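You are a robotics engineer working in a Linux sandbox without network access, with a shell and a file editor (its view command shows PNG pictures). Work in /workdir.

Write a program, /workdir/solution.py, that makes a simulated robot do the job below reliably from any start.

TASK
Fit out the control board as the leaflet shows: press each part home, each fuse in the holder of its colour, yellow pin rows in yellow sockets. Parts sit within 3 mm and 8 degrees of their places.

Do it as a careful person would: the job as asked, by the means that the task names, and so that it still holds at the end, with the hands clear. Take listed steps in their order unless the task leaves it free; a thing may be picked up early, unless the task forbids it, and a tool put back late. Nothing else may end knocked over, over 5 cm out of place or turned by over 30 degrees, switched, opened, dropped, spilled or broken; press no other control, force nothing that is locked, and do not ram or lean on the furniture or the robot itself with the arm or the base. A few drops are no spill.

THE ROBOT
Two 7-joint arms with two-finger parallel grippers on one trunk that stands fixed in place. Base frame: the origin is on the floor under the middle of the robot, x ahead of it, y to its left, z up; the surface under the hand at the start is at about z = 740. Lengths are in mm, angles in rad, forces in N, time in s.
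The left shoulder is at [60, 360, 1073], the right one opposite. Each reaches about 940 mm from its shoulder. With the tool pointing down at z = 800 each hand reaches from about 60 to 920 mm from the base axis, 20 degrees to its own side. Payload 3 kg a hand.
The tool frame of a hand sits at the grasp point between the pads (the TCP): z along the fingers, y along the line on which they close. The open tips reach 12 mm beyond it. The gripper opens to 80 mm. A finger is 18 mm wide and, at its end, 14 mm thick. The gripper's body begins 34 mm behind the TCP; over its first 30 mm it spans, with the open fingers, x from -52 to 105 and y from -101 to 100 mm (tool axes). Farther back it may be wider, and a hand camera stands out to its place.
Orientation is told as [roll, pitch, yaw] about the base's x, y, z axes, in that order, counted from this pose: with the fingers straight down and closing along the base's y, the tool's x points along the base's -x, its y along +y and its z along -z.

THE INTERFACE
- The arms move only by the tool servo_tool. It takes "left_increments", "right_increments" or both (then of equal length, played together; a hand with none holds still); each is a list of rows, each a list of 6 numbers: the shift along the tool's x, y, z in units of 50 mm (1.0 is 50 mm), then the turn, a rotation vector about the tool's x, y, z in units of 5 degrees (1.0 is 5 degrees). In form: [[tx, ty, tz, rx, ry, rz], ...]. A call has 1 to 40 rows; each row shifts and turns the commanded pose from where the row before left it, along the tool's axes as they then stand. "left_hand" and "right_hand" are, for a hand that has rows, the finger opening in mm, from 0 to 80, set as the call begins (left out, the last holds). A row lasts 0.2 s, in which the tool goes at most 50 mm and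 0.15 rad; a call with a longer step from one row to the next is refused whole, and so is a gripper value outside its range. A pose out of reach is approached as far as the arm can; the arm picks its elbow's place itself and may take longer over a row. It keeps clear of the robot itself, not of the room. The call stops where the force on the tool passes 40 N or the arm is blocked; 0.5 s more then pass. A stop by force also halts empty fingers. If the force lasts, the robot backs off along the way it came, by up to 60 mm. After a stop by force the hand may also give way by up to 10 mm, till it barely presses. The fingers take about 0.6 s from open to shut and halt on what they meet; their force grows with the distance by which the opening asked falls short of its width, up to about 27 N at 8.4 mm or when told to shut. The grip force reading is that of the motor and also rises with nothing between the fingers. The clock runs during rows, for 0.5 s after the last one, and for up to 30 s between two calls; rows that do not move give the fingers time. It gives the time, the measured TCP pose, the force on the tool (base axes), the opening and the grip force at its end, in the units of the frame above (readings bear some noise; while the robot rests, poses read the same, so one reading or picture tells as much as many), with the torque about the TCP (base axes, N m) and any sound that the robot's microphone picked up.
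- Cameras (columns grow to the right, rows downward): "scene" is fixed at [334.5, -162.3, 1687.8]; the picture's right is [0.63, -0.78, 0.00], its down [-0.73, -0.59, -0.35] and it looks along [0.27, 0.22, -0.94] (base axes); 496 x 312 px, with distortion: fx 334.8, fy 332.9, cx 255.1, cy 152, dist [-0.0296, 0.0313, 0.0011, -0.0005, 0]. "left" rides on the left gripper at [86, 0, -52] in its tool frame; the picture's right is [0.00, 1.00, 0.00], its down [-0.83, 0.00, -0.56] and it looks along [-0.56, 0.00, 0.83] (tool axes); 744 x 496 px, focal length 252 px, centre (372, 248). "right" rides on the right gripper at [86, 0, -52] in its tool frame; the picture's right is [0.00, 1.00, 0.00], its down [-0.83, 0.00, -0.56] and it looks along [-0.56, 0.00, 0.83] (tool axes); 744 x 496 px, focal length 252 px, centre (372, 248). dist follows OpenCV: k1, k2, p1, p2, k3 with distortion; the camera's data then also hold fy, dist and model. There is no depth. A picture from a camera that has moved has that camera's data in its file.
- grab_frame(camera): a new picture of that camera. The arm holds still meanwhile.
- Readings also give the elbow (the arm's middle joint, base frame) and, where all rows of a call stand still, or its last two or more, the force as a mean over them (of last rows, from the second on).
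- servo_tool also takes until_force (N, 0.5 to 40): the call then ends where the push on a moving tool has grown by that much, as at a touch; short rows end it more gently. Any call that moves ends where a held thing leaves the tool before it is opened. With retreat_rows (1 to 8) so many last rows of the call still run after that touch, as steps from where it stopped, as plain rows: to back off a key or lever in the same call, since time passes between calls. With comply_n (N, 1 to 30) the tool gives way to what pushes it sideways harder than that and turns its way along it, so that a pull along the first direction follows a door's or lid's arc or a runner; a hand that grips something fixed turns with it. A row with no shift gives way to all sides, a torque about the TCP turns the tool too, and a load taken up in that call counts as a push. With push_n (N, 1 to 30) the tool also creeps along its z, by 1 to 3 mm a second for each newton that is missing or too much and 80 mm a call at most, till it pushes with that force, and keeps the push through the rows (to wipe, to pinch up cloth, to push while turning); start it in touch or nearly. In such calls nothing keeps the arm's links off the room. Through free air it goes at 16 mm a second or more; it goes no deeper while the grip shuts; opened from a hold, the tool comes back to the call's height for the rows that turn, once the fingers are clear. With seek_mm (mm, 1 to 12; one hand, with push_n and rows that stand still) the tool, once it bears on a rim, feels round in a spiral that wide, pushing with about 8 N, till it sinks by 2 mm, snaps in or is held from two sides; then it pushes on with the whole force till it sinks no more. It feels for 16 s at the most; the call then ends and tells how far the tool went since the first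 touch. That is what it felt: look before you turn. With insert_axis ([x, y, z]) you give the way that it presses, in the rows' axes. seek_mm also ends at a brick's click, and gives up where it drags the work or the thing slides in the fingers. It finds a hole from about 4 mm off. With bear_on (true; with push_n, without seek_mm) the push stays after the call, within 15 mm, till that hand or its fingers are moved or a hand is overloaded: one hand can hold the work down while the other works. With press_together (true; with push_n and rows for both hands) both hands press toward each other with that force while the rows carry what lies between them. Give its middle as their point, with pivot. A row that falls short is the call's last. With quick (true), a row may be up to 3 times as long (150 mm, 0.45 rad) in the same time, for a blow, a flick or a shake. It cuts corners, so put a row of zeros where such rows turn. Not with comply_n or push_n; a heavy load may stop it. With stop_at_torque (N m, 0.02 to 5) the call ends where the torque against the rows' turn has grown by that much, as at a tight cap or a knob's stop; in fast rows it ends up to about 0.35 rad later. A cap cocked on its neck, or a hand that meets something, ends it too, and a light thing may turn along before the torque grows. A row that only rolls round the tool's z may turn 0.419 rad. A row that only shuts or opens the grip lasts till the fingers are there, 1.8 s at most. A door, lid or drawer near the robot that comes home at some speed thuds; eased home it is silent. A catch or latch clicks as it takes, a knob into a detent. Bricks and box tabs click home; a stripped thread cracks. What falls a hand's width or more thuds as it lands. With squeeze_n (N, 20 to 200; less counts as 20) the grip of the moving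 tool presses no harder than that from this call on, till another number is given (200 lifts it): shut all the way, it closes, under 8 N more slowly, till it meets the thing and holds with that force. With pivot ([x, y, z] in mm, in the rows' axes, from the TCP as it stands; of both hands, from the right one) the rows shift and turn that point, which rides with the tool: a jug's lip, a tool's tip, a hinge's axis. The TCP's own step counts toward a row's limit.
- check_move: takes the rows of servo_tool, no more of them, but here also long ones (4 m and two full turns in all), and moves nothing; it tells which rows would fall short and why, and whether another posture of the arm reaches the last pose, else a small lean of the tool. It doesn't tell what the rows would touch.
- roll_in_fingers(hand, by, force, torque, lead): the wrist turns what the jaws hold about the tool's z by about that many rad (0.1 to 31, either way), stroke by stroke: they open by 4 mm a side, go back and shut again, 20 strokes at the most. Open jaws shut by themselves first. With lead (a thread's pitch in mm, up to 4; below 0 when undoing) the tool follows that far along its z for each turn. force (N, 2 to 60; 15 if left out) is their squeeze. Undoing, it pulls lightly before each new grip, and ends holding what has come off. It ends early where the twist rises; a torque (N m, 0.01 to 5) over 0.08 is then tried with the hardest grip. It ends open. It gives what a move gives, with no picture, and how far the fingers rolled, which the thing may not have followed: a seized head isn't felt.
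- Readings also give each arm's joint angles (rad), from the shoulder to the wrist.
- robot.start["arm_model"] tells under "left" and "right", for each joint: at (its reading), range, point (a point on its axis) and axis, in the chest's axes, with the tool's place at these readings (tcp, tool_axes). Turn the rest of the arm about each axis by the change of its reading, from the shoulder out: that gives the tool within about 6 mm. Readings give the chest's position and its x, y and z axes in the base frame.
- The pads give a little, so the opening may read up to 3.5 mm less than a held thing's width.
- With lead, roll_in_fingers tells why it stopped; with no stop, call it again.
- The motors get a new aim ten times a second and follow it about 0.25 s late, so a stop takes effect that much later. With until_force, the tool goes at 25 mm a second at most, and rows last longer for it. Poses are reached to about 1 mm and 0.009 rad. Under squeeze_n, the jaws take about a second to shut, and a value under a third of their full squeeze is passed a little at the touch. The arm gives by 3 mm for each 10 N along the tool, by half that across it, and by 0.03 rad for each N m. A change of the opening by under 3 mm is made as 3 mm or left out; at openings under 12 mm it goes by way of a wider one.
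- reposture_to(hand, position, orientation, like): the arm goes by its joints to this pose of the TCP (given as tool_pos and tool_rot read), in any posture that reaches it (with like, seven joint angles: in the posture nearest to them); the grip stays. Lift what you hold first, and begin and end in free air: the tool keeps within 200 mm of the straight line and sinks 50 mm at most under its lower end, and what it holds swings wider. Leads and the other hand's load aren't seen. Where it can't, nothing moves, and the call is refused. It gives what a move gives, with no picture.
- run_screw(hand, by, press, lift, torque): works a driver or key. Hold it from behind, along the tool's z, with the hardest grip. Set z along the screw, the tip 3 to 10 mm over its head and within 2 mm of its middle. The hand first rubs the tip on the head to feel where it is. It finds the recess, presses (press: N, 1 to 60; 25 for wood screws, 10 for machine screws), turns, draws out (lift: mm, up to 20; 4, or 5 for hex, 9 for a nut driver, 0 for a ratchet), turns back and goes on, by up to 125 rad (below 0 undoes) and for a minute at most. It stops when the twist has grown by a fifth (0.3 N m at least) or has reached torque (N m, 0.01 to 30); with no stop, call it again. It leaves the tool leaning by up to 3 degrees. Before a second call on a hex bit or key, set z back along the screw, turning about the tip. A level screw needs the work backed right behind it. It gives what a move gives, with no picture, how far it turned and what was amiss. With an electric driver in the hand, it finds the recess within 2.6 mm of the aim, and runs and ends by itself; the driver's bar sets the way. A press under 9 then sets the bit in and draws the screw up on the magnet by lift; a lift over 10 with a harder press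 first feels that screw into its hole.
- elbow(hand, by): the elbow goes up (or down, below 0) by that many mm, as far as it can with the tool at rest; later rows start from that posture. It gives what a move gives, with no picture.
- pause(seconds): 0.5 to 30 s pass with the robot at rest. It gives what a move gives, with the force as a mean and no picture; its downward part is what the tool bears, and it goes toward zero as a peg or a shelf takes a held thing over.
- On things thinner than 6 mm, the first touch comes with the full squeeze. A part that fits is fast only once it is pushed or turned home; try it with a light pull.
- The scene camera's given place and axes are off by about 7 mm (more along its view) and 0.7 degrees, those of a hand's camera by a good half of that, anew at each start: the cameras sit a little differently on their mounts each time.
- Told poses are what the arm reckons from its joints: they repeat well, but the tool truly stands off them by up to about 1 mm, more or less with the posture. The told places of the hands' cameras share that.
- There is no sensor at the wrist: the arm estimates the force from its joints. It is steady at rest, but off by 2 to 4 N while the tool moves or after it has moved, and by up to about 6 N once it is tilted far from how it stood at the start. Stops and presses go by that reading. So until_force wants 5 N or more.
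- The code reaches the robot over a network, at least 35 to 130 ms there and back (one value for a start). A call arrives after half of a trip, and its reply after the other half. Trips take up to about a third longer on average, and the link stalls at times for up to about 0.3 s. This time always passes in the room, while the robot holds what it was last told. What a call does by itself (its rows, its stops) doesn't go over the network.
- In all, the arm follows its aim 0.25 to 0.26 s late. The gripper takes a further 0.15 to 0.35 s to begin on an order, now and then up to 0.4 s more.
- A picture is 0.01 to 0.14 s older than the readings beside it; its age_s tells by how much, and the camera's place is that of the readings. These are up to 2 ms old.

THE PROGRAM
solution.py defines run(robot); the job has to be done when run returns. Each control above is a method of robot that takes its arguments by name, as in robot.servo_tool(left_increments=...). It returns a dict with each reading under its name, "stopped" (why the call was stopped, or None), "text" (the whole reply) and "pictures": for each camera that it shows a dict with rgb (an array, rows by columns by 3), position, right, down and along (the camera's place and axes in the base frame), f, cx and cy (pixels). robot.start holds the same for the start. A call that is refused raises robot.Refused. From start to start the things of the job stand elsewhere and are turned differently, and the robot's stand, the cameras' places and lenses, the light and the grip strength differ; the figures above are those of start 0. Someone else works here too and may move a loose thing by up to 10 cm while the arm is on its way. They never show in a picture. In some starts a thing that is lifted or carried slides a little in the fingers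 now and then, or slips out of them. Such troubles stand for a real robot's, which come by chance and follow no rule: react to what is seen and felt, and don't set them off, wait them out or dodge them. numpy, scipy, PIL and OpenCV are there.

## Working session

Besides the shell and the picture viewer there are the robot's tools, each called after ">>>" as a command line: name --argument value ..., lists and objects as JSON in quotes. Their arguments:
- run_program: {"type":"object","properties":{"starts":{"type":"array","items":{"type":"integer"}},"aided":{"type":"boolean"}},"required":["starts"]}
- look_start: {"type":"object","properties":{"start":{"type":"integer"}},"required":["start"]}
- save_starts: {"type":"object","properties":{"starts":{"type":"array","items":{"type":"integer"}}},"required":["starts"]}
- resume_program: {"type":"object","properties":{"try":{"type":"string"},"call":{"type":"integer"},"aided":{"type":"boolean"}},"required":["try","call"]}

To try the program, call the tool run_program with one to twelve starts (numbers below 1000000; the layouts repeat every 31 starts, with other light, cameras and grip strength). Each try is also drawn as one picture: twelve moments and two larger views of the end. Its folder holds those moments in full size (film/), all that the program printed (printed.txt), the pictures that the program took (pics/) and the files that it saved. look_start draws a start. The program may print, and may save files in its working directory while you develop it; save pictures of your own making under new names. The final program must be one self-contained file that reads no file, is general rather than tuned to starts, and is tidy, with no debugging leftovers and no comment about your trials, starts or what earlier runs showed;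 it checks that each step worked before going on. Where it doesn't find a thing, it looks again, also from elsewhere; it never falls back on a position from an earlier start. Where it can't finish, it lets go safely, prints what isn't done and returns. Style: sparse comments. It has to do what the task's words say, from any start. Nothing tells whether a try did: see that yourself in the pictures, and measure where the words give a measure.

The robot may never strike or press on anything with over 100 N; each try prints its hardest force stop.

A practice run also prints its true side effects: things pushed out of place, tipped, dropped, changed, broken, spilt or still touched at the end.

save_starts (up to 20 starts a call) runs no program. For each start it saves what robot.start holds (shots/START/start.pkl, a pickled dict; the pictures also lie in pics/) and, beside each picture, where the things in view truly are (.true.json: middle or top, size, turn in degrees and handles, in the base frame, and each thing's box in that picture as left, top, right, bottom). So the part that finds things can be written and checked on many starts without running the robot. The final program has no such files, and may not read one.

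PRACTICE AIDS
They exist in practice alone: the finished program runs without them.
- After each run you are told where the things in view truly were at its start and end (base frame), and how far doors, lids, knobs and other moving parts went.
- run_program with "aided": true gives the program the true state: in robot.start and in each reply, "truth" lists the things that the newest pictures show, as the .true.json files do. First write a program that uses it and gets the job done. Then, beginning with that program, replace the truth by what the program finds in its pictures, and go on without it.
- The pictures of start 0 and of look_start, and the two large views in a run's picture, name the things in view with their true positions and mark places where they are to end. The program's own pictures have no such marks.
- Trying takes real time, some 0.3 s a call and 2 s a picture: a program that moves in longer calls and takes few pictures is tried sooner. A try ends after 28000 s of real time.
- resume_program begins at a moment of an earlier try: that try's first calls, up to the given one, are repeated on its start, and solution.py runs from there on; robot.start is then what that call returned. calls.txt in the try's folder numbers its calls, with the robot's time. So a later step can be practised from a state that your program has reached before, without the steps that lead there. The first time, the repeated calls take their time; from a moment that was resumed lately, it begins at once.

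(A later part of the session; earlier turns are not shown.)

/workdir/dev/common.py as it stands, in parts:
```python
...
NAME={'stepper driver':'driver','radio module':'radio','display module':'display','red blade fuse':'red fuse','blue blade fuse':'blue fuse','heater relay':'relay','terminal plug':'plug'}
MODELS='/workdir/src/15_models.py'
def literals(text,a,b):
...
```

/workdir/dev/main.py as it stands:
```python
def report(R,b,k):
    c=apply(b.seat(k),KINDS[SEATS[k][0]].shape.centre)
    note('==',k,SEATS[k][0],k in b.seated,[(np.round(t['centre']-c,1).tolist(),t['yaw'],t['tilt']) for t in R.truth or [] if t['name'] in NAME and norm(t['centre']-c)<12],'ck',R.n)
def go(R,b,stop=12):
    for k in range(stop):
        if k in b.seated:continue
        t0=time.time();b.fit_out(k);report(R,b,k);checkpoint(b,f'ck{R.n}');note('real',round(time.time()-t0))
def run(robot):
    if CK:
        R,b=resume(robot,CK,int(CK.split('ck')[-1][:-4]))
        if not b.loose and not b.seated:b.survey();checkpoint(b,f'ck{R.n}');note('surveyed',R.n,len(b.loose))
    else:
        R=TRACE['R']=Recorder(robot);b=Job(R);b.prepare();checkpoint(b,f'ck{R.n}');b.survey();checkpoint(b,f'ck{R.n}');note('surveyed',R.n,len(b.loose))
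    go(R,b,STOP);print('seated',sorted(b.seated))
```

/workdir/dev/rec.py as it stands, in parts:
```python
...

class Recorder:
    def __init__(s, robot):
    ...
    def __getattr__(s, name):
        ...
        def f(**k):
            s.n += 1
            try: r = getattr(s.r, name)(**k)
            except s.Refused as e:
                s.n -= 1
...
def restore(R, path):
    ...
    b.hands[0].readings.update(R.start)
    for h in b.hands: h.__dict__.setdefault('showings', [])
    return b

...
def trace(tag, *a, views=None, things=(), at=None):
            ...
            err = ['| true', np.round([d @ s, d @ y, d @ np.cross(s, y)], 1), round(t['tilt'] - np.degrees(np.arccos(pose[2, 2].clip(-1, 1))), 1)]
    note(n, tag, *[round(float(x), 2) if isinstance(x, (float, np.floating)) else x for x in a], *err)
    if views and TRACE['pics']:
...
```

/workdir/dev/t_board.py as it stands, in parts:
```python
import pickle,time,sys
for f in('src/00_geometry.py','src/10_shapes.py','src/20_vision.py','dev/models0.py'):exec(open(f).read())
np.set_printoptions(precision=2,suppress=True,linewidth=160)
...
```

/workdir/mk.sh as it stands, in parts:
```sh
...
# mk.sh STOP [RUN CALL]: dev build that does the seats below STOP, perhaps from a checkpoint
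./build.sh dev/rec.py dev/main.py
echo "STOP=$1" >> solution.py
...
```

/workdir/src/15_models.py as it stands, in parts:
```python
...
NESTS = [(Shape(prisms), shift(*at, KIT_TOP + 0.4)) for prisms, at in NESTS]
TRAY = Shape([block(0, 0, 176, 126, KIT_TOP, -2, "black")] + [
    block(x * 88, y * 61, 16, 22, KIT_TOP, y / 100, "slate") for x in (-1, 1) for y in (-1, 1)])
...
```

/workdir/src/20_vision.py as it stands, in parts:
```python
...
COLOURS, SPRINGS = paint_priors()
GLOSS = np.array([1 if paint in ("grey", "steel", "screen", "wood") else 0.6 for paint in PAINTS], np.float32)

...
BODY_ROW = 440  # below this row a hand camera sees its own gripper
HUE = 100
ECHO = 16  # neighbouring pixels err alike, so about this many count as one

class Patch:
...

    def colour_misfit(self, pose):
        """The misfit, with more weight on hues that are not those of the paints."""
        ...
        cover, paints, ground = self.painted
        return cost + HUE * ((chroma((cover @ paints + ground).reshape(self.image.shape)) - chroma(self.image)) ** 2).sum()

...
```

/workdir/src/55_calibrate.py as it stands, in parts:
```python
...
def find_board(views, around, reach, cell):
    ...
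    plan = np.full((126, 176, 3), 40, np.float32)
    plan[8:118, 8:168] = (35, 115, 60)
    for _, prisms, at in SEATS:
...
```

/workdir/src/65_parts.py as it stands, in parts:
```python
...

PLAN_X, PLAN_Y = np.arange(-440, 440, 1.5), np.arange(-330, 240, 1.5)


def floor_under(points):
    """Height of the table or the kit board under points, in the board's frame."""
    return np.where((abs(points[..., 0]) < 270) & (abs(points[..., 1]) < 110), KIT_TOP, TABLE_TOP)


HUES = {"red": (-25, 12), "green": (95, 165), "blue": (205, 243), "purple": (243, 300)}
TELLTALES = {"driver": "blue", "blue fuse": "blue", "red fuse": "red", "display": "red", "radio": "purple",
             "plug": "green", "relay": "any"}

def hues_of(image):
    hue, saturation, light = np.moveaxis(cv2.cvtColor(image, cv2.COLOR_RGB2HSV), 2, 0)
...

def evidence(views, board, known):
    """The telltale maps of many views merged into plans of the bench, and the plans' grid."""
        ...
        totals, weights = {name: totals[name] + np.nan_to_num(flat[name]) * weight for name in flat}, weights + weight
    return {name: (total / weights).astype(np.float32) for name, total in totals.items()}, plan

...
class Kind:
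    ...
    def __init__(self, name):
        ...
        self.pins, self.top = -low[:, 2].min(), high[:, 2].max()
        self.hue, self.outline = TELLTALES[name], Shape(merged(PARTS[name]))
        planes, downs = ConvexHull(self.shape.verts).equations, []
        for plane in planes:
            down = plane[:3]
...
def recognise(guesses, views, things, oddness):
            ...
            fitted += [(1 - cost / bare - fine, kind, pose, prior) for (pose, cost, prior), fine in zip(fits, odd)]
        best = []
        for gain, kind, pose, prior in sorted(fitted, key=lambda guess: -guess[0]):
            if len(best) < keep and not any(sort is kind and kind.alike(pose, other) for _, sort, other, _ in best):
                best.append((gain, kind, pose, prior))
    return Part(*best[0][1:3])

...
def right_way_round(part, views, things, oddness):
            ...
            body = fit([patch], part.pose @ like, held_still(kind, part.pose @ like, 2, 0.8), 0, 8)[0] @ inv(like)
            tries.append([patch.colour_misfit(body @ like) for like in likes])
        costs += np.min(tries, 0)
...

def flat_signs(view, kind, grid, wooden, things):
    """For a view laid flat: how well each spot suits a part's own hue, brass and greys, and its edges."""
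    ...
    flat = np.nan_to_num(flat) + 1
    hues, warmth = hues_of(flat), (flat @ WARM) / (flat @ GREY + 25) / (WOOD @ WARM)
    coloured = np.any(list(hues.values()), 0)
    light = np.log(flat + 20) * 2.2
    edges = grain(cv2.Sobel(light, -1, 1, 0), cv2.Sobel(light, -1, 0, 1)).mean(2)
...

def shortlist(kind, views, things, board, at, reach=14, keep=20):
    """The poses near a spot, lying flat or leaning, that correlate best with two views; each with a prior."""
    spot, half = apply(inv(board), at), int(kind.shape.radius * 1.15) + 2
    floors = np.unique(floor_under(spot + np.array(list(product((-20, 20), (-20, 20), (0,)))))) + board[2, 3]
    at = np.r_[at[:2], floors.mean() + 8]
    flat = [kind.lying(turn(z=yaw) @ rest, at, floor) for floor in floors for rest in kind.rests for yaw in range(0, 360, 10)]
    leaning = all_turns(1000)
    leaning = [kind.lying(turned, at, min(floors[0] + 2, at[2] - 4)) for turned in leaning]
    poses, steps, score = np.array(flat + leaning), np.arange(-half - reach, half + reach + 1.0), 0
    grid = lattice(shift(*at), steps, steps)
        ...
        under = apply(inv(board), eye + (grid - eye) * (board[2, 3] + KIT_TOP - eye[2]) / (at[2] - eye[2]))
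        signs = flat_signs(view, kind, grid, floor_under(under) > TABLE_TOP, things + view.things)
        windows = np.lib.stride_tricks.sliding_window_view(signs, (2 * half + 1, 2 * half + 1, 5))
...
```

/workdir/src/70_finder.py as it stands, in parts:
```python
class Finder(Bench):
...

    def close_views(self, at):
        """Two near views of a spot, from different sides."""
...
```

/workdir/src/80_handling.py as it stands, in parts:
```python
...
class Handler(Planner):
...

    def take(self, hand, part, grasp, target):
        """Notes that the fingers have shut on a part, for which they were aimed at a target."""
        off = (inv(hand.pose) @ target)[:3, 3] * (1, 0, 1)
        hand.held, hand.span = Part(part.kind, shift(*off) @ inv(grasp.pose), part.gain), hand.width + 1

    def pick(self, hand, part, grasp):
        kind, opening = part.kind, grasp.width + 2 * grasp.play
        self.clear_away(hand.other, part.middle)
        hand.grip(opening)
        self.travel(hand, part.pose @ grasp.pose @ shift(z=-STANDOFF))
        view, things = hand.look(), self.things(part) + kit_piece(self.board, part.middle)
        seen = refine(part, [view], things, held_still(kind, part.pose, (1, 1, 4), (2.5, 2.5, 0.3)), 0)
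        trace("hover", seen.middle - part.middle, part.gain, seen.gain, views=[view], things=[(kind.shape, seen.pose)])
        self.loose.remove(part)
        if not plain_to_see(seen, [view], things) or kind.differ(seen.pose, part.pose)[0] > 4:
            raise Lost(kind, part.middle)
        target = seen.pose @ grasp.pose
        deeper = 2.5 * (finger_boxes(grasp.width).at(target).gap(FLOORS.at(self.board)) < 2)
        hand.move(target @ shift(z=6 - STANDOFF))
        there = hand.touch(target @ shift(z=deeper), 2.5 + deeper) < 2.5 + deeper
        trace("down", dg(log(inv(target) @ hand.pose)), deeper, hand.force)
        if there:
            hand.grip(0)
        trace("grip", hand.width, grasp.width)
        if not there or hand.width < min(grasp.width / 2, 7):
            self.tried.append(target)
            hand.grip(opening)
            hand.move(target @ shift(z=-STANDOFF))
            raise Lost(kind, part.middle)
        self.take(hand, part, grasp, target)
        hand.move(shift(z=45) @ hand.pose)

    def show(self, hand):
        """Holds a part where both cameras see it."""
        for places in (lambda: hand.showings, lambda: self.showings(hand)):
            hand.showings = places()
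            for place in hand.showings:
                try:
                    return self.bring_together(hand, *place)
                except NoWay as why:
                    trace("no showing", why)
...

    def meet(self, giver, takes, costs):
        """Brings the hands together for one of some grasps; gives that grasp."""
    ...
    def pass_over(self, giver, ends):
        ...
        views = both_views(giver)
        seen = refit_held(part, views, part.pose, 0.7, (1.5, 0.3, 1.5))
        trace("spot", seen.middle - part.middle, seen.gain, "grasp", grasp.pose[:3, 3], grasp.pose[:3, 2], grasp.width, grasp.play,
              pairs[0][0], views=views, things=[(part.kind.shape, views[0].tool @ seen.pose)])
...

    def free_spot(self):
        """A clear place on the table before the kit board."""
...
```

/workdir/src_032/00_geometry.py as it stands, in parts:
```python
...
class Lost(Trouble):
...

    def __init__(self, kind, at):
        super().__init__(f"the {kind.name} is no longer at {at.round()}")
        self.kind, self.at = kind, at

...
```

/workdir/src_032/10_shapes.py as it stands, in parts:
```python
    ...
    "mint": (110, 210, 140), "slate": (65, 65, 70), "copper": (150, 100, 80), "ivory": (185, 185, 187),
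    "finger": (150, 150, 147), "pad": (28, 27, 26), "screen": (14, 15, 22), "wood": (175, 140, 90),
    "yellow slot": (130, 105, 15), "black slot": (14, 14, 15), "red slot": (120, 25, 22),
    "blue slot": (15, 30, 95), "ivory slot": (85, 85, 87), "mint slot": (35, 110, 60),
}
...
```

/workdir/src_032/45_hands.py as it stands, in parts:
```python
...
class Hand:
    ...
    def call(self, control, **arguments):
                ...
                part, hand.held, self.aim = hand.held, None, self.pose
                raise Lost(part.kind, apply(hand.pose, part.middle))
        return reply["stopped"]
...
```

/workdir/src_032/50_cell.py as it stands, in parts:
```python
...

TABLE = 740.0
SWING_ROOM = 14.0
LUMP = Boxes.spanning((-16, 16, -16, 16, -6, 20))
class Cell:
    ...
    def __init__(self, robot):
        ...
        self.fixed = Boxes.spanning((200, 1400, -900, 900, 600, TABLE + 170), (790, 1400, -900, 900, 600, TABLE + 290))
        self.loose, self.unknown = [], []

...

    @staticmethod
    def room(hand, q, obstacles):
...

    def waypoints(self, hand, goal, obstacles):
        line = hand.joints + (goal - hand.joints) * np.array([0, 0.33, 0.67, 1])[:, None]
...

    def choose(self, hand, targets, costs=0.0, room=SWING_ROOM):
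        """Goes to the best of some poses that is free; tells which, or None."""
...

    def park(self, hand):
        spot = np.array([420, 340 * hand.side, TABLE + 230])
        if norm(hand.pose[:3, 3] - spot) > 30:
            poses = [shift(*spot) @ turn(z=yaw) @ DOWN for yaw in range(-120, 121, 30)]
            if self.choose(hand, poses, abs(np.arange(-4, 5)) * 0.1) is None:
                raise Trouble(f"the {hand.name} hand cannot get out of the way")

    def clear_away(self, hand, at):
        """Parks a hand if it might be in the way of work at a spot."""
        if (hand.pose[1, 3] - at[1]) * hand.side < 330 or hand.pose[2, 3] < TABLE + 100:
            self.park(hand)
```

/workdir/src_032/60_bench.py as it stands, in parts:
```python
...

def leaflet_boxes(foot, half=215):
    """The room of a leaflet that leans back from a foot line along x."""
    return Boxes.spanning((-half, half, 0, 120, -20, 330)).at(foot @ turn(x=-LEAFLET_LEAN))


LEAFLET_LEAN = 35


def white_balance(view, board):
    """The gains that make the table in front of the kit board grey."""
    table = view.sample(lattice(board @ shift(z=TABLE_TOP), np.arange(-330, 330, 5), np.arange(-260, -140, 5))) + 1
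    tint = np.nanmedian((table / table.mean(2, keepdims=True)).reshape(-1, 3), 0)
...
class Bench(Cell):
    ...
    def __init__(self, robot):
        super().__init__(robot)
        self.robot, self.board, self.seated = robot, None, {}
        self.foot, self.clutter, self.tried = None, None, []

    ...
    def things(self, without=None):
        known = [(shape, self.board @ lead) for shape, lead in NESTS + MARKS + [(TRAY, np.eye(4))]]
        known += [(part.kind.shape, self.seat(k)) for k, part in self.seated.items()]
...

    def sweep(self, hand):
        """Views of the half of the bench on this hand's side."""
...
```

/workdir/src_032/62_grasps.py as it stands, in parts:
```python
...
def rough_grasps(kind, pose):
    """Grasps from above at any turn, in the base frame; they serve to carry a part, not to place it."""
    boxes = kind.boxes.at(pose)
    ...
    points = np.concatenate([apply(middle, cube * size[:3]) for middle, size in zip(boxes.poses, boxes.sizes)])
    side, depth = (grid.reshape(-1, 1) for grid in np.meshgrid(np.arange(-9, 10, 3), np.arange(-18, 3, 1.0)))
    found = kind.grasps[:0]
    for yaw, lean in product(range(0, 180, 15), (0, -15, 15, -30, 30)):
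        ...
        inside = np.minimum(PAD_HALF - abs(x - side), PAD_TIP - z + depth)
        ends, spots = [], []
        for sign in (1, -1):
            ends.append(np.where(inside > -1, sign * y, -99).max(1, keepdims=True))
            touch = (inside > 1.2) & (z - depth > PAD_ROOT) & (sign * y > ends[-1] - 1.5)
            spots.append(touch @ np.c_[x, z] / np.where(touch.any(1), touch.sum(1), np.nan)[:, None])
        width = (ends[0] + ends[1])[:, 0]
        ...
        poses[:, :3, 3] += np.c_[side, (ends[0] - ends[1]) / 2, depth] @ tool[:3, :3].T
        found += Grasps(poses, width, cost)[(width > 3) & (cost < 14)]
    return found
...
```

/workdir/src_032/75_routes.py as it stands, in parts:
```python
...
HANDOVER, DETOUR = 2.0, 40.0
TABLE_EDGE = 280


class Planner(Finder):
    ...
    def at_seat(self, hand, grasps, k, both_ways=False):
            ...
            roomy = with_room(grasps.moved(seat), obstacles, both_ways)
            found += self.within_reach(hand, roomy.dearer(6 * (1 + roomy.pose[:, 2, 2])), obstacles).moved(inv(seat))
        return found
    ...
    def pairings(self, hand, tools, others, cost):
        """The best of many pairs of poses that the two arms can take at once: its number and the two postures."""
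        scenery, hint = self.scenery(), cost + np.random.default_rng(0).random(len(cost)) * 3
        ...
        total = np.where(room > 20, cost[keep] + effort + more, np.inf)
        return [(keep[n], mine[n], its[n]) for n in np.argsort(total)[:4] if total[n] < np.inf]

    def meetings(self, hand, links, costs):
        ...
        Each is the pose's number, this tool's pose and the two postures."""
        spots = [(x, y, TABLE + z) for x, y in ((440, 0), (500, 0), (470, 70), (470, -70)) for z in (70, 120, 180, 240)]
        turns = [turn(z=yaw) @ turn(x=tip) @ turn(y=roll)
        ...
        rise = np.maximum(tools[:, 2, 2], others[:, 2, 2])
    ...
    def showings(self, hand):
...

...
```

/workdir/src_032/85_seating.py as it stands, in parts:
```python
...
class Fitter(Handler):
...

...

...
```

```bash
cd /workdir && cp -r src src_033pre && python3 - <<'E'
import re
def sub(f,a,b,n=1):
    t=open('src/'+f).read();assert t.count(a)>=1,(f,a);assert n==0 or t.count(a)==n,(f,a,t.count(a));open('src/'+f,'w').write(t.replace(a,b))
def cut(f,a,b,new):
    t=open('src/'+f).read();i=t.index(a);j=t.index(b,i) if b else len(t);open('src/'+f,'w').write(t[:i]+new+t[j:])

sub('00_geometry.py','''    def __init__(self, kind, at):
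        super().__init__(f"the {kind.name} is no longer at {at.round()}")
        self.kind, self.at = kind, at''','''    def __init__(self, kind, at, fell=False):
        super().__init__(f"the {kind.name} {'slipped out' if fell else 'is not to be had'} at {at.round()}")
        self.kind, self.at, self.fell = kind, at, fell''')
sub('45_hands.py','raise Lost(part.kind, apply(hand.pose, part.middle))','raise Lost(part.kind, apply(hand.pose, part.middle), fell=True)')
sub('10_shapes.py','"wood": (175, 140, 90),\n','"wood": (175, 140, 90),\n    "board": (35, 115, 60),\n')
sub('55_calibrate.py','= (35, 115, 60)','= PAINT["board"]')
sub('15_models.py','''TRAY = Shape([block(0, 0, 176, 126, KIT_TOP, -2, "black")] + [''','''TRAY = Shape([block(0, 0, 176, 126, KIT_TOP, -2, "black"), block(0, 0, 160, 110, -2, -0.1, "board")] + [''')
sub('20_vision.py','HUE = 100\n','')
sub('20_vision.py','def colour_misfit(self, pose):','def colour_misfit(self, pose, weight):')
sub('20_vision.py','cost + HUE * ','cost + weight * ')
sub('20_vision.py','("grey", "steel", "screen", "wood")','("grey", "steel", "screen", "wood", "board")')

# ---- cell
sub('50_cell.py','TABLE = 740.0\n','TABLE, TABLE_EDGE = 740.0, 280.0\n')
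sub('75_routes.py','TABLE_EDGE = 280\n','')
sub('50_cell.py','self.loose, self.unknown = [], []','self.board, self.loose, self.unknown = None, [], []')
cut('50_cell.py','    def waypoints(','    def choose(','''    def peril(self, at):
        """How bad it would be if a part slipped out at some points: it may bounce off the table or land on the board."""
        high = np.maximum(at[..., 2] - TABLE, 0)
        beside = (abs(apply(inv(self.board), at)[..., :2]) - (80, 55)).max(-1)
        return (30 * np.exp(np.minimum(TABLE_EDGE - at[..., 0], 0) / (15 + 0.4 * high)) + high / 60
                + 4 * np.exp(-np.maximum(beside, 0) / (10 + 0.2 * high)))

    def waypoints(self, hand, goal, obstacles):
        shares = np.linspace(0, 1, 5 if hand.held else 4)[:, None]
        line = hand.joints + (goal - hand.joints) * shares
        tools = hand.chain.forward(line)[0]
        straight = tools[0, :3, 3] + (tools[-1, :3, 3] - tools[0, :3, 3]) * shares
        targets = [tools @ shift(z=-70)] + [shift(x, y * hand.side, z) @ tools for x, y, z in (
            (0, 0, 50), (-30, 0, 120), (-110, 0, 70), (0, 120, 40), (-100, 160, 140))]
        spots = [straight + (-20, 0, 60), (470, 230 * hand.side, TABLE + 240)]
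        if hand.held:
            spots += [straight, straight + (0, 0, 30)]
            spots += [(self.board[0, 3] - 130, y * hand.side, TABLE + z) for y in (40, 170) for z in (90, 140)]
        targets += [[placed(tool, at) for tool, at in zip(tools, np.broadcast_to(spot, straight.shape))] for spot in spots]
        q, found = hand.chain.solve(np.concatenate(targets), np.tile(line, (len(targets), 1)))
        q = np.r_[q[found], line[1:-1]]
        return q[self.room(hand, q, obstacles) > SWING_ROOM]

    def leg_costs(self, hand, nodes):
        costs = 0.8 + 1.3 * abs(nodes[:, None] - nodes).max(2)
        if hand.held:
            share = np.linspace(0.1, 0.9, 4)[:, None]
            q = nodes[:, None, None] * (1 - share) + nodes[:, None] * share
            at = hand.chain.forward(q.reshape(-1, 7))[0][:, :3, 3].reshape(*q.shape[:3], 3)
            costs = (costs + norm(np.diff(at, axis=2), axis=3).sum(2) / 100) * (1 + self.peril(at).mean(2))
        return costs

    @staticmethod
    def follow(hand, target, posture):
        """Goes along one leg, with a part in short and so gentle stages; tells whether the arm accepted it."""
        way = posture - hand.joints
        path = hand.chain.forward(posture - way * np.linspace(0, 1, 9)[:, None])[0][:, :3, 3]
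        stages = int(norm(np.diff(path, axis=0), axis=1).sum() / 130) + 1 if hand.held else 1
        for left in range(stages)[::-1]:
            q = posture - way * left / stages
            try:
                stopped = hand.swing(hand.chain.forward(q)[0][0] if left else target, q)
            except NoWay:
                return False
            if stopped:
                raise Trouble(f"the {hand.name} hand was stopped: {stopped}")
        return True

    def travel(self, hand, target, posture=None):
        """Takes a hand through free air to a pose."""
        obstacles = self.surroundings(hand)
        if posture is None:
            (posture,), (cost,) = self.postures(hand, target[None], obstacles)
            if cost == np.inf:
                raise NoWay(f"the {hand.name} hand cannot reach {target[:3, 3].round()}")
        if hand.body(target).gap(obstacles) < 1:
            raise NoWay(f"the {hand.name} hand has no room at {target[:3, 3].round()}")
        nodes = np.r_[[posture, hand.joints], self.waypoints(hand, posture, obstacles)]
        costs, sound, here = self.leg_costs(hand, nodes), set(), 1
        while here:
            before = shortest_path(costs, indices=0, return_predecessors=True)[1]
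            if before[here] < 0:
                raise NoWay(f"the {hand.name} hand finds no way to {target[:3, 3].round()}")
            a, b = here, before[here]
            while a and ((a, b) in sound or self.passable(hand, nodes[a], nodes[b], obstacles)):
                sound.add((a, b))
                a, b = b, before[b]
            if not a:
                a, b = here, before[here]
                if self.follow(hand, hand.chain.forward(nodes[b])[0][0] if b else target, nodes[b]):
                    here = b
                else:
                    nodes[here], sound = hand.joints, set()
            costs[a, b] = costs[b, a] = 0

''')
cut('50_cell.py','    def park(','    def clear_away','''    def park(self, hand):
        spots = np.array([(420, 340, 230), (380, 440, 260), (330, 300, 330)]) * (1, hand.side, 1) + (0, 0, TABLE)
        if norm(spots - hand.pose[:3, 3], axis=1).min() > 30:
            for spot in spots:
                poses = [shift(*spot) @ turn(z=yaw) @ DOWN for yaw in range(-120, 121, 30)]
                if self.choose(hand, poses, abs(np.arange(-4, 5)) * 0.1) is not None:
                    return
            raise NoWay(f"the {hand.name} hand cannot get out of the way")

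''')

# ---- bench
sub('60_bench.py','self.robot, self.board, self.seated = robot, None, {}\n        self.foot, self.clutter, self.tried = None, None, []','self.robot, self.seated, self.foot, self.clutter = robot, {}, None, None\n        self.tried, self.inspected, self.empty, self.surveys, self.unsure = [], [], [], 0, set()')
sub('60_bench.py','NESTS + MARKS + [(TRAY, np.eye(4))]]','[(TRAY, np.eye(4))] + NESTS + MARKS]')
cut('60_bench.py','    def sweep(',None,'''    def sweep(self, hand, count):
        """Views of the half of the bench on this hand's side; later sweeps reach farther and look from other sides."""
        self.park(hand.other)
        hand.grip(0)
        spots = [(40, -90, -20, 8), (160, -90, 20, 8), (280, -80, -10, 8), (280, 100, 25, 22), (170, 110, -25, 22),
                 (50, 120, 20, 22)]
        if count:
            front = TABLE_EDGE + 110 - self.board[0, 3]
            spots = [(290, front, 0, 8), (90, front, 0, 8)] + spots + [(30, 0, 0, 5)]
        views = [self.glance(hand, apply(self.board, (-x * hand.side, y, KIT_TOP)), 185,
                             -(yaw + ASIDE[count % 3]) * hand.side, lean) for x, y, yaw, lean in spots]
        return [view for view in views if view]
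''')
sub('60_bench.py','LEAFLET_LEAN = 35\n\n\n','')
sub('60_bench.py','\n\n\ndef leaflet_boxes','\nLEAFLET_LEAN = 35\nASIDE = 0, -50, 50\n\n\ndef leaflet_boxes')

# ---- grasps
sub('62_grasps.py','''    side, depth = (grid.reshape(-1, 1) for grid in np.meshgrid(np.arange(-9, 10, 3), np.arange(-18, 3, 1.0)))
    found = kind.grasps[:0]''','''    pointed = (apply(inv(pose), points)[:, 2] < -0.5) & (kind.name != "plug")
    side, depth = (grid.reshape(-1, 1) for grid in np.meshgrid(np.arange(-9, 10, 3), np.arange(-18, 3, 1.0)))
    found = kind.grasps[:0]''')
sub('62_grasps.py','''        ends, spots = [], []
''','''        ends, spots, pricked = [], [], False
''')
sub('62_grasps.py','''            spots.append(touch @''','''            pricked |= (pointed & (inside > -2) & (sign * y > ends[-1] - 2.5)).any(1)
            spots.append(touch @''')
sub('62_grasps.py','[(width > 3) & (cost < 14)]','[(width > 3) & (cost < 14) & ~(pricked & (abs(tool[:3, 1] @ pose[:3, 2]) > 0.2))]')
sub('62_grasps.py','"""Grasps from above at any turn, in the base frame; they serve to carry a part, not to place it."""','"""Grasps from above at any turn, in the base frame, that keep off the pins\' points; they only serve to carry a part."""')

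# ---- parts
sub('65_parts.py','np.arange(-330, 240, 1.5)','np.arange(-430, 240, 1.5)')
cut('65_parts.py','def floor_under','HUES =','''def floor_under(points):
    """Height of the table, the kit board or the control board under points, in the board's frame."""
    x, y = abs(points[..., 0]), abs(points[..., 1])
    return np.select([(x < 88) & (y < 63), (x < 270) & (y < 110)], [0, KIT_TOP], TABLE_TOP)


''')
cut('65_parts.py','def hues_of','def evidence','''def hues_of(image, on_board=False):
    """Masks by hue; on the green board only a green that is lighter than its surroundings counts."""
    hue, saturation, light = np.moveaxis(cv2.cvtColor(image, cv2.COLOR_RGB2HSV), 2, 0)
    strong = (saturation > 0.27) & (saturation * light > 12)
    masks = {name: strong & ((hue - low) % 360 < high - low) for name, (low, high) in HUES.items()}
    if np.any(on_board):
        masks["green"] &= ~on_board | (light > 8 + 1.4 * cv2.medianBlur(np.clip(light, 0, 255).astype(np.uint8), 61))
    return masks


def telltales(view, board, known):
    """Maps of a picture, by hue, and for anything off-colour or sharp-edged; known things are left out."""
    def over(z, x, y, middle=0):
        return (abs(view.ground(board @ shift(0, middle, z))) < (x, y)).all(2)

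    image, tray = blurred(view.image, 0.9), over(0, 98, 74) | over(KIT_TOP, 98, 74)
    wood = over(KIT_TOP, 267, 107)
    lines = (over(KIT_TOP, 273, 113) | over(TABLE_TOP, 273, 113)) & ~wood | over(KIT_TOP, 34, 8, -95)
    plain = ~(view.covered(known, 4) | lines | tray)
    light = np.log(image + 25)
    edges = np.hypot(cv2.Sobel(light, -1, 1, 0), cv2.Sobel(light, -1, 0, 1)).max(2)
    edges = cv2.morphologyEx(np.clip(edges * 2 - 0.7, 0, 1) * plain, cv2.MORPH_CLOSE, np.ones((7, 7)))
    colour = np.clip(strangeness(image, np.where(plain, wood, 0.5)) / (5 + 0.08 * image.mean(2)) - 0.5, 0, 1)
    layers = hues_of(image, tray)
    foreign = over(0, 79, 54) & (layers["green"] | (image[..., 1] < 1.1 * image[..., ::2].max(2)))
    foreign = cv2.morphologyEx(foreign.astype(np.float32), cv2.MORPH_OPEN, np.ones((6, 6)))
    layers["any"] = np.where(tray, foreign, np.maximum(edges * 0.7, colour))
    blank = np.where(view.covered(view.things, 5), np.nan, ~view.covered(known[1 + len(NESTS):], 4))
    return {name: (layer * blank).astype(np.float32) for name, layer in layers.items()}


''')
sub('65_parts.py','''    return {name: (total / weights).astype(np.float32) for name, total in totals.items()}, plan''','''    on_table = points[..., 0] > TABLE_EDGE + 10
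    return {name: (total / weights * on_table).astype(np.float32) for name, total in totals.items()}, plan''')
sub('65_parts.py','''        self.hue, self.outline = TELLTALES[name], Shape(merged(PARTS[name]))
''','''        self.hue, self.outline = TELLTALES[name], Shape(merged(PARTS[name]))
        self.hue_weight = 100 * (name in ("driver", "radio", "relay"))
''')
sub('65_parts.py','patch.colour_misfit(body @ like)','patch.colour_misfit(body @ like, kind.hue_weight)')
sub('65_parts.py','def flat_signs(view, kind, grid, wooden, things):','def flat_signs(view, kind, grid, floor, things):')
sub('65_parts.py','hues, warmth = hues_of(flat), (flat','hues, warmth = hues_of(flat, floor == 0), (flat')
sub('65_parts.py','coloured = np.any(list(hues.values()), 0)\n','coloured, wooden = np.any(list(hues.values()), 0), floor == KIT_TOP\n')
sub('65_parts.py','floor_under(under) > TABLE_TOP, things','floor_under(under), things')
sub('65_parts.py','def shortlist(kind, views, things, board, at, reach=14, keep=20):\n    """The poses near a spot, lying flat or leaning, that correlate best with two views; each with a prior."""','def shortlist(kind, views, things, board, at, perch, reach=14, keep=20):\n    """The poses near a spot, lying flat, leaning or perched that high, that correlate best with two views; with priors."""')
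sub('65_parts.py','''    at = np.r_[at[:2], floors.mean() + 8]
    flat = [kind.lying(turn(z=yaw) @ rest, at, floor) for floor in floors for rest in kind.rests for yaw in range(0, 360, 10)]
    leaning = all_turns(1000)
    leaning = [kind.lying(turned, at, min(floors[0] + 2, at[2] - 4)) for turned in leaning]
''','''    floors = floors[-1:] + perch if perch else floors
    at = np.r_[at[:2], floors.mean() + 8]
    flat = [kind.lying(turn(z=yaw) @ rest, at, floor) for floor in floors if not perch
            for rest in kind.rests for yaw in range(0, 360, 10)]
    leaning = [kind.lying(turned, at, floors[0] + 2) for turned in all_turns(1000)]
''')

# ---- finder
cut('70_finder.py','    def close_views(',None,'''    def on_floor(self, at):
        return np.r_[at[:2], self.board[2, 3] + floor_under(apply(inv(self.board), at)) + 6]

    def on_board(self, at):
        return (abs(apply(inv(self.board), at)[:2]) < (92, 67)).all()

    def close_views(self, at):
        """Two near views of a spot, from sides that change with each visit."""
        views, aside = [], ASIDE[sum(norm(at - spot) < 15 for spot in self.inspected) % 3]
        self.inspected.append(at)
        for hand in sorted(self.hands, key=lambda hand: hand.side * (self.board[1, 3] - at[1])):
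            self.clear_away(hand.other, at)
            if hand.width < 70 and not hand.held:
                hand.grip(80)
            views += filter(None, [self.glance(hand, at, 105, yaw + aside, 26) for yaw in (-45, 45)])
            if len(views) > 1:
                break
        return views

    def oddness(self, kind, poses):
        boxes = kind.boxes.at(poses)
        return np.maximum(-boxes.gap(FLOORS.at(self.board)), boxes.gap(self.scenery()))

    def identify(self, kinds, views, at):
        """The part of one of these kinds that best fits some views of a spot, and how plainly it shows."""
        things, perches = self.things(), (0, 7, 15) if self.on_board(at) else (0,)
        guesses = [guess for kind in kinds for perch in perches for guess in shortlist(kind, views, things, self.board, at, perch)]
        things += kit_piece(self.board, at)
        part = right_way_round(recognise(guesses, views, things, self.oddness), views[:3], things, self.oddness)
        part = refine(part, views[:3], things, held_still(part.kind, part.pose, 1, 0.7))
        return settled(part, self.board), sum(plainness(part, views[:2], things))

    def inspect(self, kinds, at, views):
        """Looks closely at a spot, twice if in doubt, and notes the part there, if any; adds to the views."""
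        part, score = None, 0
        for _ in range(2):
            close = self.close_views(at)
            best = best_views(close, at) + best_views(views, at)
            views += close
            if best:
                part, score = max((part, score), self.identify(kinds, best, at), key=lambda found: found[1])
            if not 0.15 < score < 0.6:
                break
        found = part and score > (0.55 if part.kind.hue == "any" else 0.28)
        trace("inspect", at.round(), part and part.kind.name, score, part and part.lead, views=part and best[:2],
              things=part and [(part.kind.shape, part.pose)])
        if found:
            self.loose.append(part)
            self.unknown = [place for place in self.unknown if norm((place - part.middle)[:2]) > 22]
        return found

    def search(self, views):
        """Looks closely at whatever the views hint at, coloured things first, till all parts are found."""
        for hues, least in ((list(HUES), 0.1), (list(HUES), 0.06), (["any"], 0.25), (["any"], 0.13)):
            if not self.missing():
                break
            signs, plan = self.chart(views)
            self.unknown = [apply(self.board, spot) for spot in peaks(signs["any"], plan, 0.45)]
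            spots = [(hue, apply(self.board, thickest(signs[hue], plan, spot, 17)[0]))
                     for hue in hues for spot in peaks(signs[hue], plan, least, 22 if hue == "any" else 13)]
            for hue, at in sorted(spots, key=lambda spot: spot[1][1] * (len(hues) > 1)):
                kinds = [kind for kind in self.missing() if hue in (kind.hue, "any")]
                near = [part.middle for part in self.loose if hue in (part.kind.hue, "any")]
                near += [place for sort, place in self.empty if sort == hue]
                if kinds and all(norm((at - place)[:2]) > 12 for place in near):
                    kinds += [part.kind for part in self.loose if part.kind.hue == hue]
                    if not self.inspect(list(dict.fromkeys(kinds)), at, views):
                        self.empty.append((hue, at))
        self.unknown = []

    def survey(self):
        self.empty, self.surveys = [], self.surveys + 1
        self.search([view for hand in self.hands[::-1] for view in self.sweep(hand, self.surveys - 1)])

    def look_for(self, kind, at, fell=False):
        """Finds a part again: where it should be, then round there, then all over the bench."""
        at, views = self.on_floor(at), []
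        if not fell and self.inspect([kind], at, views):
            return
        hand = self.hands[int(at[1] < self.board[1, 3])]
        self.clear_away(hand.other, at)
        hand.grip(0)
        self.search(views + [view for view in (self.glance(hand, at, 210, yaw, 12) for yaw in (-40, 40)) if view])
        if kind in self.missing():
            self.survey()
''')

# ---- routes
sub('75_routes.py','''            found += self.within_reach(hand, roomy.dearer(6 * (1 + roomy.pose[:, 2, 2])), obstacles).moved(inv(seat))''','''            aside = ((roomy.pose[:, :3, 3] - seat[:3, 3] - (0, 0, 6)) * roomy.pose[:, :3, 0]).sum(1)
            roomy = roomy.dearer(22 * (1 + roomy.pose[:, 2, 2]) + 0.03 * aside ** 2)
            found += self.within_reach(hand, roomy, obstacles).moved(inv(seat))''')
sub('75_routes.py','''        return [(keep[n], mine[n], its[n]) for n in np.argsort(total)[:4] if total[n] < np.inf]''','''        best = []
        for n in np.argsort(total)[:np.isfinite(total).sum()]:
            if len(best) < 4 and all(np.divide(apart(others[keep[n]], others[k]), (50, 30)).max() > 1 for k, _, _ in best):
                best.append((keep[n], mine[n], its[n]))
        return best''')
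sub('75_routes.py','"""The best of many pairs of poses that the two arms can take at once: its number and the two postures."""','"""The best few of many pairs of poses that the two arms can take at once, each as its number and two postures."""')
sub('75_routes.py','for x, y in ((440, 0), (500, 0), (470, 70), (470, -70)) for z in (70, 120, 180, 240)]','for x, y in ((450, 0), (520, 0), (490, 80), (490, -80)) for z in (70, 110, 160, 230)]')
sub('75_routes.py','cost = np.array(costs)[number] + (tools[:, 2, 3] - TABLE) / 80 + np.where','cost = np.array(costs)[number] + 0.6 * self.peril(tools[:, :3, 3]) + np.where')
sub('75_routes.py','(380, 430, 480), (-60, 60), (95, 125, 160), range','(390, 430, 470, 510), (-60, 60), (75, 100, 125, 160), range')
sub('75_routes.py','cost = np.maximum(70 - bare, 0) / 8 + (tools[:, 2, 3] - TABLE) / 60','cost = np.maximum(70 - bare, 0) / 8 + 0.6 * self.peril(tools[:, :3, 3])')
cut('75_routes.py','    def bring_together',None,'''    def bring_together(self, hand, tool, mine, other, its):
        """Takes both hands to their poses; the empty one first makes way for the one that has the part."""
        body = hand.other.body(hand.other.pose) + hand.other.chain.links(hand.other.joints)[0]
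        path = hand.joints + (mine - hand.joints) * np.linspace(0, 1, 12)[:, None]
        if self.room(hand, path, body).min() < SWING_ROOM + 5:
            self.park(hand.other)
        self.travel(hand, tool, mine)
        self.travel(hand.other, other, its)
''')

# ---- handling
cut('80_handling.py','    def take(','    def meet(','''    def take(self, hand, part, grasp, target):
        """Notes that the fingers have shut on a part, for which they were aimed at a target."""
        off = (inv(hand.pose) @ target)[:3, 3] * (1, 0, 1)
        hand.held, hand.span = part.at(shift(*off) @ inv(grasp.pose)), hand.width + 1

    def pick(self, hand, part, grasp):
        """Shuts the fingers on a loose part, once a look from above has shown it to be still there."""
        kind, opening = part.kind, grasp.width + 2 * grasp.play
        self.clear_away(hand.other, part.middle)
        hand.grip(opening)
        self.travel(hand, part.pose @ grasp.pose @ shift(z=-STANDOFF))
        view, things = hand.look(), self.things(part) + kit_piece(self.board, part.middle)
        seen = refine(part, [view], things, held_still(kind, part.pose, (1, 1, 4), (2.5, 2.5, 0.3)), 0)
        score = sum(plainness(seen, [view], things))
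        plain = score > 0.3 and kind.differ(seen.pose, part.pose)[0] < 4
        trace("hover", seen.middle - part.middle, score, plain, views=[view], things=[(kind.shape, seen.pose)])
        self.loose.remove(part)
        if not plain and norm(self.inspected[-1] - part.middle) > 25:
            raise Lost(kind, part.middle)
        target = (seen if plain else part).pose @ grasp.pose
        deeper = 2.5 * (finger_boxes(grasp.width).at(target).gap(FLOORS.at(self.board)) < 2)
        hand.move(target @ shift(z=6 - STANDOFF))
        there = hand.touch(target @ shift(z=deeper), 2.5 + deeper) < 2.5 + deeper
        trace("down", dg(log(inv(target) @ hand.pose)), deeper, hand.force)
        if there:
            hand.grip(0)
        trace("grip", hand.width, grasp.width)
        if not there or hand.width < min(grasp.width / 2, 7):
            self.tried.append(target)
            hand.grip(opening)
            hand.move(target @ shift(z=-STANDOFF))
            raise Lost(kind, part.middle)
        self.take(hand, part, grasp, target)

    def show(self, hand, skip):
        """Holds a part where both cameras see it, passing over so many of the best places."""
        for fresh in (False, True):
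            if fresh:
                hand.showings = self.showings(hand)
            for place in hand.showings[skip:] + hand.showings[:skip]:
                try:
                    return self.bring_together(hand, *place)
                except NoWay as why:
                    trace("no showing", why)
        raise NoWay("the hands find no place to look at the part")

    def gauge(self, hand):
        """Measures how a part sits in the fingers, and which way round."""
        for attempt in range(3):
            self.show(hand, attempt)
            part, views = hand.held, both_views(hand)
            seen = measure_held(part, views)
            sharp = plainness(seen.at(views[0].tool @ seen.pose), views, [])[0]
            trace("gauge", hand.name, seen.middle - part.middle, dg(log(seen.pose @ inv(part.pose)))[:3], sharp, seen.lead,
                  views=views, things=[(part.kind.shape, views[0].tool @ seen.pose)])
            if sharp > 0.09:
                hand.held = seen
                if seen.lead > 40 or attempt == 2:
                    return
        raise NoWay("it is not plain how the part is held")

''')
sub('80_handling.py','refit_held(part, views, part.pose, 0.7, (1.5, 0.3, 1.5))','refit_held(part, views, 0.7, (1.5, 0.3, 1.5))')
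sub('80_handling.py','seen.middle - part.middle, seen.gain, "grasp"','seen.middle - part.middle, "grasp"')
cut('80_handling.py','    def free_spot',None,'''    def free_spots(self):
        """Clear places on the table before the kit board, the best first."""
        spots = apply(self.board, list(product(range(-200, 201, 50), (-165, -200), (TABLE_TOP,))))
        crowd = [sum(max(90 - norm((spot - part.middle)[:2]), 0) for part in self.loose) for spot in spots]
        return spots[np.argsort(np.array(crowd) + norm(spots[:, :2] - (470, 0), axis=1) / 10)]

    def layings(self, hand, spot):
        """Tool poses that lay the held part at a spot, flat if may be, and their costs."""
        part, kind = hand.held, hand.held.kind
        rests = [kind.lying(turn(z=yaw) @ rest @ twin, spot, spot[2])
                 for rest in kind.rests for twin in kind.twins for yaw in range(0, 360, 30)]
        anyhow = [kind.lying(turn(z=yaw) @ DOWN @ frame(part.pose[:3, :3]), spot, spot[2]) for yaw in range(0, 360, 30)]
        tools = np.array(rests + anyhow) @ inv(part.pose)
        drop = np.maximum(0.3 - finger_boxes(hand.span, hand.span + 8).at(tools).gap(FLOORS.at(self.board)), 0)
        tools[:, 2, 3] += drop
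        costs = drop + 5 * (1 + tools[:, 2, 2]) + 0.4 * (np.array(rests + anyhow)[:, 2] @ np.r_[kind.weight, 1] - spot[2])
        costs[len(rests):] += 8
        costs[(PALM.at(tools).gap(self.scenery()) < 6) | (tools[:, 2, 2] > -0.6)] = np.inf
        return tools, costs

    def put_down(self, hand):
        """Lays the held part on the free table; tells where."""
        for spot in self.free_spots()[:4]:
            self.clear_away(hand.other, spot)
            tools, costs = self.layings(hand, spot)
            n = self.choose(hand, shift(z=35) @ tools, costs)
            if n is not None:
                hand.touch(shift(z=-4) @ tools[n], 12)
                trace("laid", (hand.pose - tools[n])[:3, 3], costs[n])
                hand.release(4)
                hand.move(hand.pose @ shift(z=-STANDOFF - 10))
                return spot
        raise NoWay("there is no way to put the part down")
''')

# ---- seating
cut('85_seating.py','    def sight_board','    @staticmethod','''    def sight_board(self, view):
        """The board as this view has it; if it has been pushed, the parts that lie on the kit have gone along."""
        marks, found = self.marks(), []
        for stage, doubt in enumerate((((0.1, 0.1, 1), (3, 3, 0.5)), (3, 6), (3, 6))):
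            start = self.board if stage < 2 else find_board([view], self.board[:3, 3], 130, 2)[0]
            board = fit_board(view, start, marks, doubt=doubt)[0]
            found.append((sharpness(board_patches(view, board, marks), board) - 0.03 * bool(stage), stage, board))
            if found[-1][0] > 0.12:
                break
        sharp, stage, board = max(found, key=lambda fit: fit[0])
        trace("board", dg(log(inv(self.board) @ board)), [round(f[0], 2) for f in found])
        if sharp < 0.04:
            raise NoWay("the board does not show plainly")
        step = log(inv(self.board) @ board) * (1 if stage else (0, 0, 1, 1, 1, 0))
        moved = self.board @ exp(step * (1 if stage else 0.7 if norm(step[3:]) > 1 else 0.3))
        for part in self.loose:
            if floor_under(apply(inv(self.board), part.middle)) > TABLE_TOP and abs(step[5]) < 2:
                part.pose = moved @ inv(self.board) @ part.pose
        self.set_board(moved)
        return board

    def hover(self, hand, k):
        """Holds the part over its seat; gives the seat's pose, or None if the part has slid or the board has moved."""
        part, twins, before = hand.held, hand.held.kind.twins, self.seat(k)
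        self.park(hand.other)
        tools = np.array([before @ twin @ inv(part.pose) for twin in twins])
        n = self.choose(hand, shift(z=35) @ tools, np.where(PALM.at(tools).gap(self.scenery()) > 4, 0, np.inf))
        if n is None:
            raise NoWay("the part cannot be brought to its seat")
        view = hand.look()
        seen = refit_held(part, [view], 0.7, (2, 0.3, 2))
        trace("check", seen.middle - part.middle, dg(log(seen.pose @ inv(part.pose)))[:3], tools[n][2, 2], inv(part.pose)[:3, 3],
              views=[view], things=[(part.kind.shape, view.tool @ seen.pose)])
        view.things.append((part.kind.shape, view.tool @ seen.pose))
        seat = self.sight_board(view) @ MARKS[k][1]
        trace("seat", views=[view], things=[(MARKS[k][0], seat)], at=seat[:3, 3])
        if norm(seen.middle - part.middle) < 1 and apart(seat, before)[0] < 10:
            return seat @ twins[n]

''')
sub('85_seating.py','''                hand.move(seat @ shift(*aim, rim + height) @ inv(part.pose))
''','''                if hand.slide(seat @ shift(*aim, rim + height) @ inv(part.pose), until_force=12):
                    trace("blocked", where(), hand.force)
                    return
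''')
cut('85_seating.py','    def comes_free',None,'''    def comes_free(self, hand):
        """Lifts the part off bit by bit, unless the board comes along: then it is in a socket, and is set back."""
        low, board, part, heights = hand.pose, self.board, hand.held, []
        spot = apply(inv(board) @ low, part.middle)
        for rise in np.arange(0, part.kind.pins + 5, 2.5):
            hand.move(shift(z=rise) @ low)
            view = hand.look()
            view.things.append((part.kind.shape, view.tool @ part.pose))
            board = fit_board(view, board, self.marks(), doubt=((2, 2, 1), (2, 2, 4)))[0]
            heights.append(apply(board, spot)[2])
            trace("risen", (hand.pose - low)[2, 3], heights[-1] - heights[0], dg(log(inv(self.board) @ board)),
                  views=[view], things=[(part.kind.shape, view.tool @ part.pose)])
            if heights[-1] > heights[0] + 1.2:
                hand.move(low)
                return False
        hand.move(shift(z=35) @ low)
        return True

    def let_go(self, hand):
        grasp, plays = Grasps.of(hand).moved(hand.pose @ hand.held.pose), np.array([2, 3, 4])
        hand.release(plays[np.argmax([min(grasp.fingers(play).gap(self.scenery())[0] + 1, play) for play in plays])])
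        hand.move(hand.pose @ shift(z=-STANDOFF))

    def press(self, hand, k, spot):
        """Presses with the shut fingers on a spot of a part in its socket; tells how high the part then stands."""
        part = self.seated.pop(k)
        self.set_board(self.board)
        top = self.seat(k) @ shift(*spot, part.kind.top + PAD_TIP)
        tools = np.array([top @ turn(z=yaw) @ DOWN @ shift(x, y) for yaw in range(0, 360, 45) for x in (0, -3, 3) for y in (0, -4, 4)])
        room = hand.body(tools, 0).gap(self.scenery(), 4)
        self.seated[k] = part
        self.set_board(self.board)
        costs = np.where(room > 0.5, 4 - room + norm(tools[:, :3, 3] - top[:3, 3], axis=1) / 2, np.inf)
        n = self.choose(hand, shift(z=35) @ tools, costs)
        if n is None:
            raise NoWay("the part cannot be pressed")
        hand.grip(0)
        tool = self.sight_board(hand.look()) @ MARKS[k][1] @ shift(*spot, part.kind.top + PAD_TIP) @ inv(top) @ tools[n]
        if hand.touch(shift(z=-4) @ tool, part.kind.pins + 6) > 1.5:
            for force in (PUSH, PUSH + 4, 1):
                hand.push(force)
                trace("pressed", (hand.pose - tool)[:3, 3], hand.force, hand.snapped)
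        height = (hand.pose - tool)[2, 3]
        hand.move(shift(z=35) @ tool)
        return height

    def drive_home(self, hand, k):
        """Presses on a part that has entered its socket, in the middle and at its ends, till it is home."""
        kind, hand.snapped = self.seated[k].kind, False
        self.unsure.add(k)
        for spot in ((0, 0), (0, 7), (0, -7), (7, 0), (-7, 0)):
            height = self.press(hand, k, spot)
            if hand.snapped:
                break
            if height < -2:
                self.unsure.remove(k)
                del self.seated[k]
                self.set_board(self.board)
                raise Lost(kind, self.seat(k)[:3, 3], fell=True)
        if hand.snapped or height < 1.5:
            self.unsure.remove(k)

    def leave_in(self, hand, k):
        """Lets go of a part that is in its socket, and sees it home if it has not snapped in yet."""
        part = hand.held
        self.let_go(hand)
        self.seated[k] = part
        self.set_board(self.board)
        if not hand.snapped:
            self.drive_home(hand, k)

    def insert(self, hand, k):
        """Tells whether the part has gone into its seat; if not, it is still held."""
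        seat = self.hover(hand, k)
        if seat is None:
            return False
        self.feel_in(hand, seat)
        if not hand.snapped and self.comes_free(hand):
            return False
        self.leave_in(hand, k)
        return True
''')

open('src/90_job.py','w').write('''

# ---------------------------------------------------------------- the job

ATTEMPTS = 12
MISHAPS = Trouble, ValueError, IndexError, cv2.error


class Job(Fitter):
    def fetch(self, k, ends):
        """Grips the easiest part for a seat, one on the board first; gives the hand and whether the grasp will do."""
        kind = KINDS[SEATS[k][0]]
        ways = [(part, *way) for part in self.loose if part.kind is kind for way in self.routes(part, k, ends)]
        ways.sort(key=lambda way: way[1] - 100 * self.on_board(way[0].middle))
        for part, cost, hand, grasp, sound in ways[:6]:
            trace("route", k, kind.name, cost, hand.name, part.middle.round(), np.degrees(np.arccos(part.pose[2, 2].clip(-1, 1))), sound)
            try:
                self.pick(hand, part, grasp)
                return hand, sound
            except NoWay as why:
                trace("no pick", why)
                if part not in self.loose:
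                    raise
        part = next(part for part in self.loose if part.kind is kind)
        self.loose.remove(part)
        raise Lost(kind, part.middle)

    def deliver(self, hand, k, ends):
        passes = misses = 0
        while passes < 4 and misses < 3:
            self.gauge(hand)
            if not len(self.at_seat(hand, Grasps.of(hand), k)):
                hand, passes = self.pass_over(hand, ends[hand.other]), passes + 1
            elif self.insert(hand, k):
                return
            else:
                misses += 1
        raise Trouble("the part does not go in")

    def attempt(self, k):
        """Picks up a part and seats it, or at least brings it out to where it can be gripped better."""
        ends = {hand: self.at_seat(hand, KINDS[SEATS[k][0]].grasps, k, True) for hand in self.hands}
        hand, sound = self.fetch(k, ends)
        hand.snapped = False
        if norm(apply(hand.pose, hand.held.middle)[:2] - self.seat(k)[:2, 3]) > 10:
            hand.move(shift(z=45) @ hand.pose)
        elif not self.comes_free(hand):
            return self.leave_in(hand, k)
        if sound:
            self.deliver(hand, k, ends)

    def back_off(self):
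        for hand in self.hands:
            if hand.body(hand.pose).gap(self.surroundings(hand)) < SWING_ROOM:
                hand.slide(shift(z=15) @ hand.pose @ shift(z=-25), until_force=15)

    def fit_out(self, k):
        kind, lost, vain = KINDS[SEATS[k][0]], None, 0
        for _ in range(ATTEMPTS):
            try:
                self.back_off()
                for hand in self.hands:
                    if hand.held:
                        lost = Lost(kind, self.put_down(hand))
                if lost:
                    self.look_for(lost.kind, lost.at, lost.fell)
                    lost = None
                if k in self.unsure:
                    self.drive_home(self.hands[int(self.seat(k)[1, 3] < 0)], k)
                elif any(part.kind is kind for part in self.loose):
                    self.attempt(k)
                elif vain < 2:
                    vain += 1
                    self.survey()
                else:
                    return
                if k in self.seated:
                    return
            except MISHAPS as why:
                trace("TROUBLE", why)
                print(f"{kind.name}: {why}")
                lost = why if isinstance(why, Lost) else lost

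    def get_ready(self):
        for tries_left in (2, 1, 0):
            try:
                self.prepare()
                return self.survey()
            except MISHAPS as why:
                if not tries_left:
                    raise
                print(why)
                self.back_off()

    def undone(self):
        return [k for k in range(len(SEATS)) if k not in self.seated or k in self.unsure]

    def withdraw(self):
        """Leaves both hands empty and clear of the work."""
        for hand in sorted(self.hands, key=lambda hand: not hand.held) * 2:
            try:
                self.back_off()
                if hand.held:
                    self.put_down(hand)
                self.park(hand)
            except MISHAPS as why:
                print(why)


def run(robot):
    job = Job(robot)
    try:
        job.get_ready()
        for _ in range(2):
            for k in job.undone():
                job.fit_out(k)
    except MISHAPS as why:
        print(why)
    job.withdraw()
    left = [f"{SEATS[k][0]} (seat {k + 1})" for k in job.undone()]
    print("Not done: " + ", ".join(left) if left else "All parts are pressed home.")
''')

t=open('dev/rec.py').read()
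t=t.replace("            s.n += 1\n","            s.n += 1\n            if s.n > CAP: raise Capped()\n").replace("class Recorder:","class Capped(BaseException): pass\n\n\nCAP = 1900\n\n\nclass Recorder:")
t=t.replace("    for h in b.hands: h.__dict__.setdefault('showings', [])\n","    for h in b.hands: h.showings = []\n    for key, v in dict(inspected=[np.zeros(3)], empty=[], surveys=1, unsure=set()).items(): b.__dict__.setdefault(key, v)\n    for p in b.loose: p.__dict__.setdefault('lead', 0)\n")
t=t.replace("    note(n, tag, *[round","    if tag == 'TROUBLE' and not isinstance(a[0], Trouble): import traceback; note(traceback.format_exc())\n    note(n, tag, *[round")
open('dev/rec.py','w').write(t)
open('dev/main.py','w').write('''def report(R,b,k):
    c=apply(b.seat(k),KINDS[SEATS[k][0]].shape.centre)
    note('==',k,SEATS[k][0],k in b.seated,k in b.unsure,[(np.round(t['centre']-c,1).tolist(),t['yaw'],t['tilt']) for t in R.truth or [] if t['name'] in NAME and norm(t['centre']-c)<12],'ck',R.n)
def go(R,b,stop=12):
    for k in list(range(stop))*2:
        if k not in b.undone():continue
        t0=time.time();b.fit_out(k);report(R,b,k);checkpoint(b,f'ck{R.n}');note('real',round(time.time()-t0))
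def run(robot):
    if CK:
        R,b=resume(robot,CK,int(CK.split('ck')[-1][:-4]))
        if not b.loose and not b.seated:b.survey();checkpoint(b,f'ck{R.n}');note('surveyed',R.n,len(b.loose))
    else:
        R=TRACE['R']=Recorder(robot);b=Job(R);b.prepare();checkpoint(b,f'ck{R.n}');b.survey();checkpoint(b,f'ck{R.n}');note('surveyed',R.n,len(b.loose))
    try:go(R,b,STOP);b.withdraw()
    except Capped:print('capped')
    print('undone',b.undone())
''')
E
./mk.sh 12; python3 -m pyflakes solution.py 2>&1 | head
```

```text
STOP=12
CK=None
python3.13: No module named pyflakes
```

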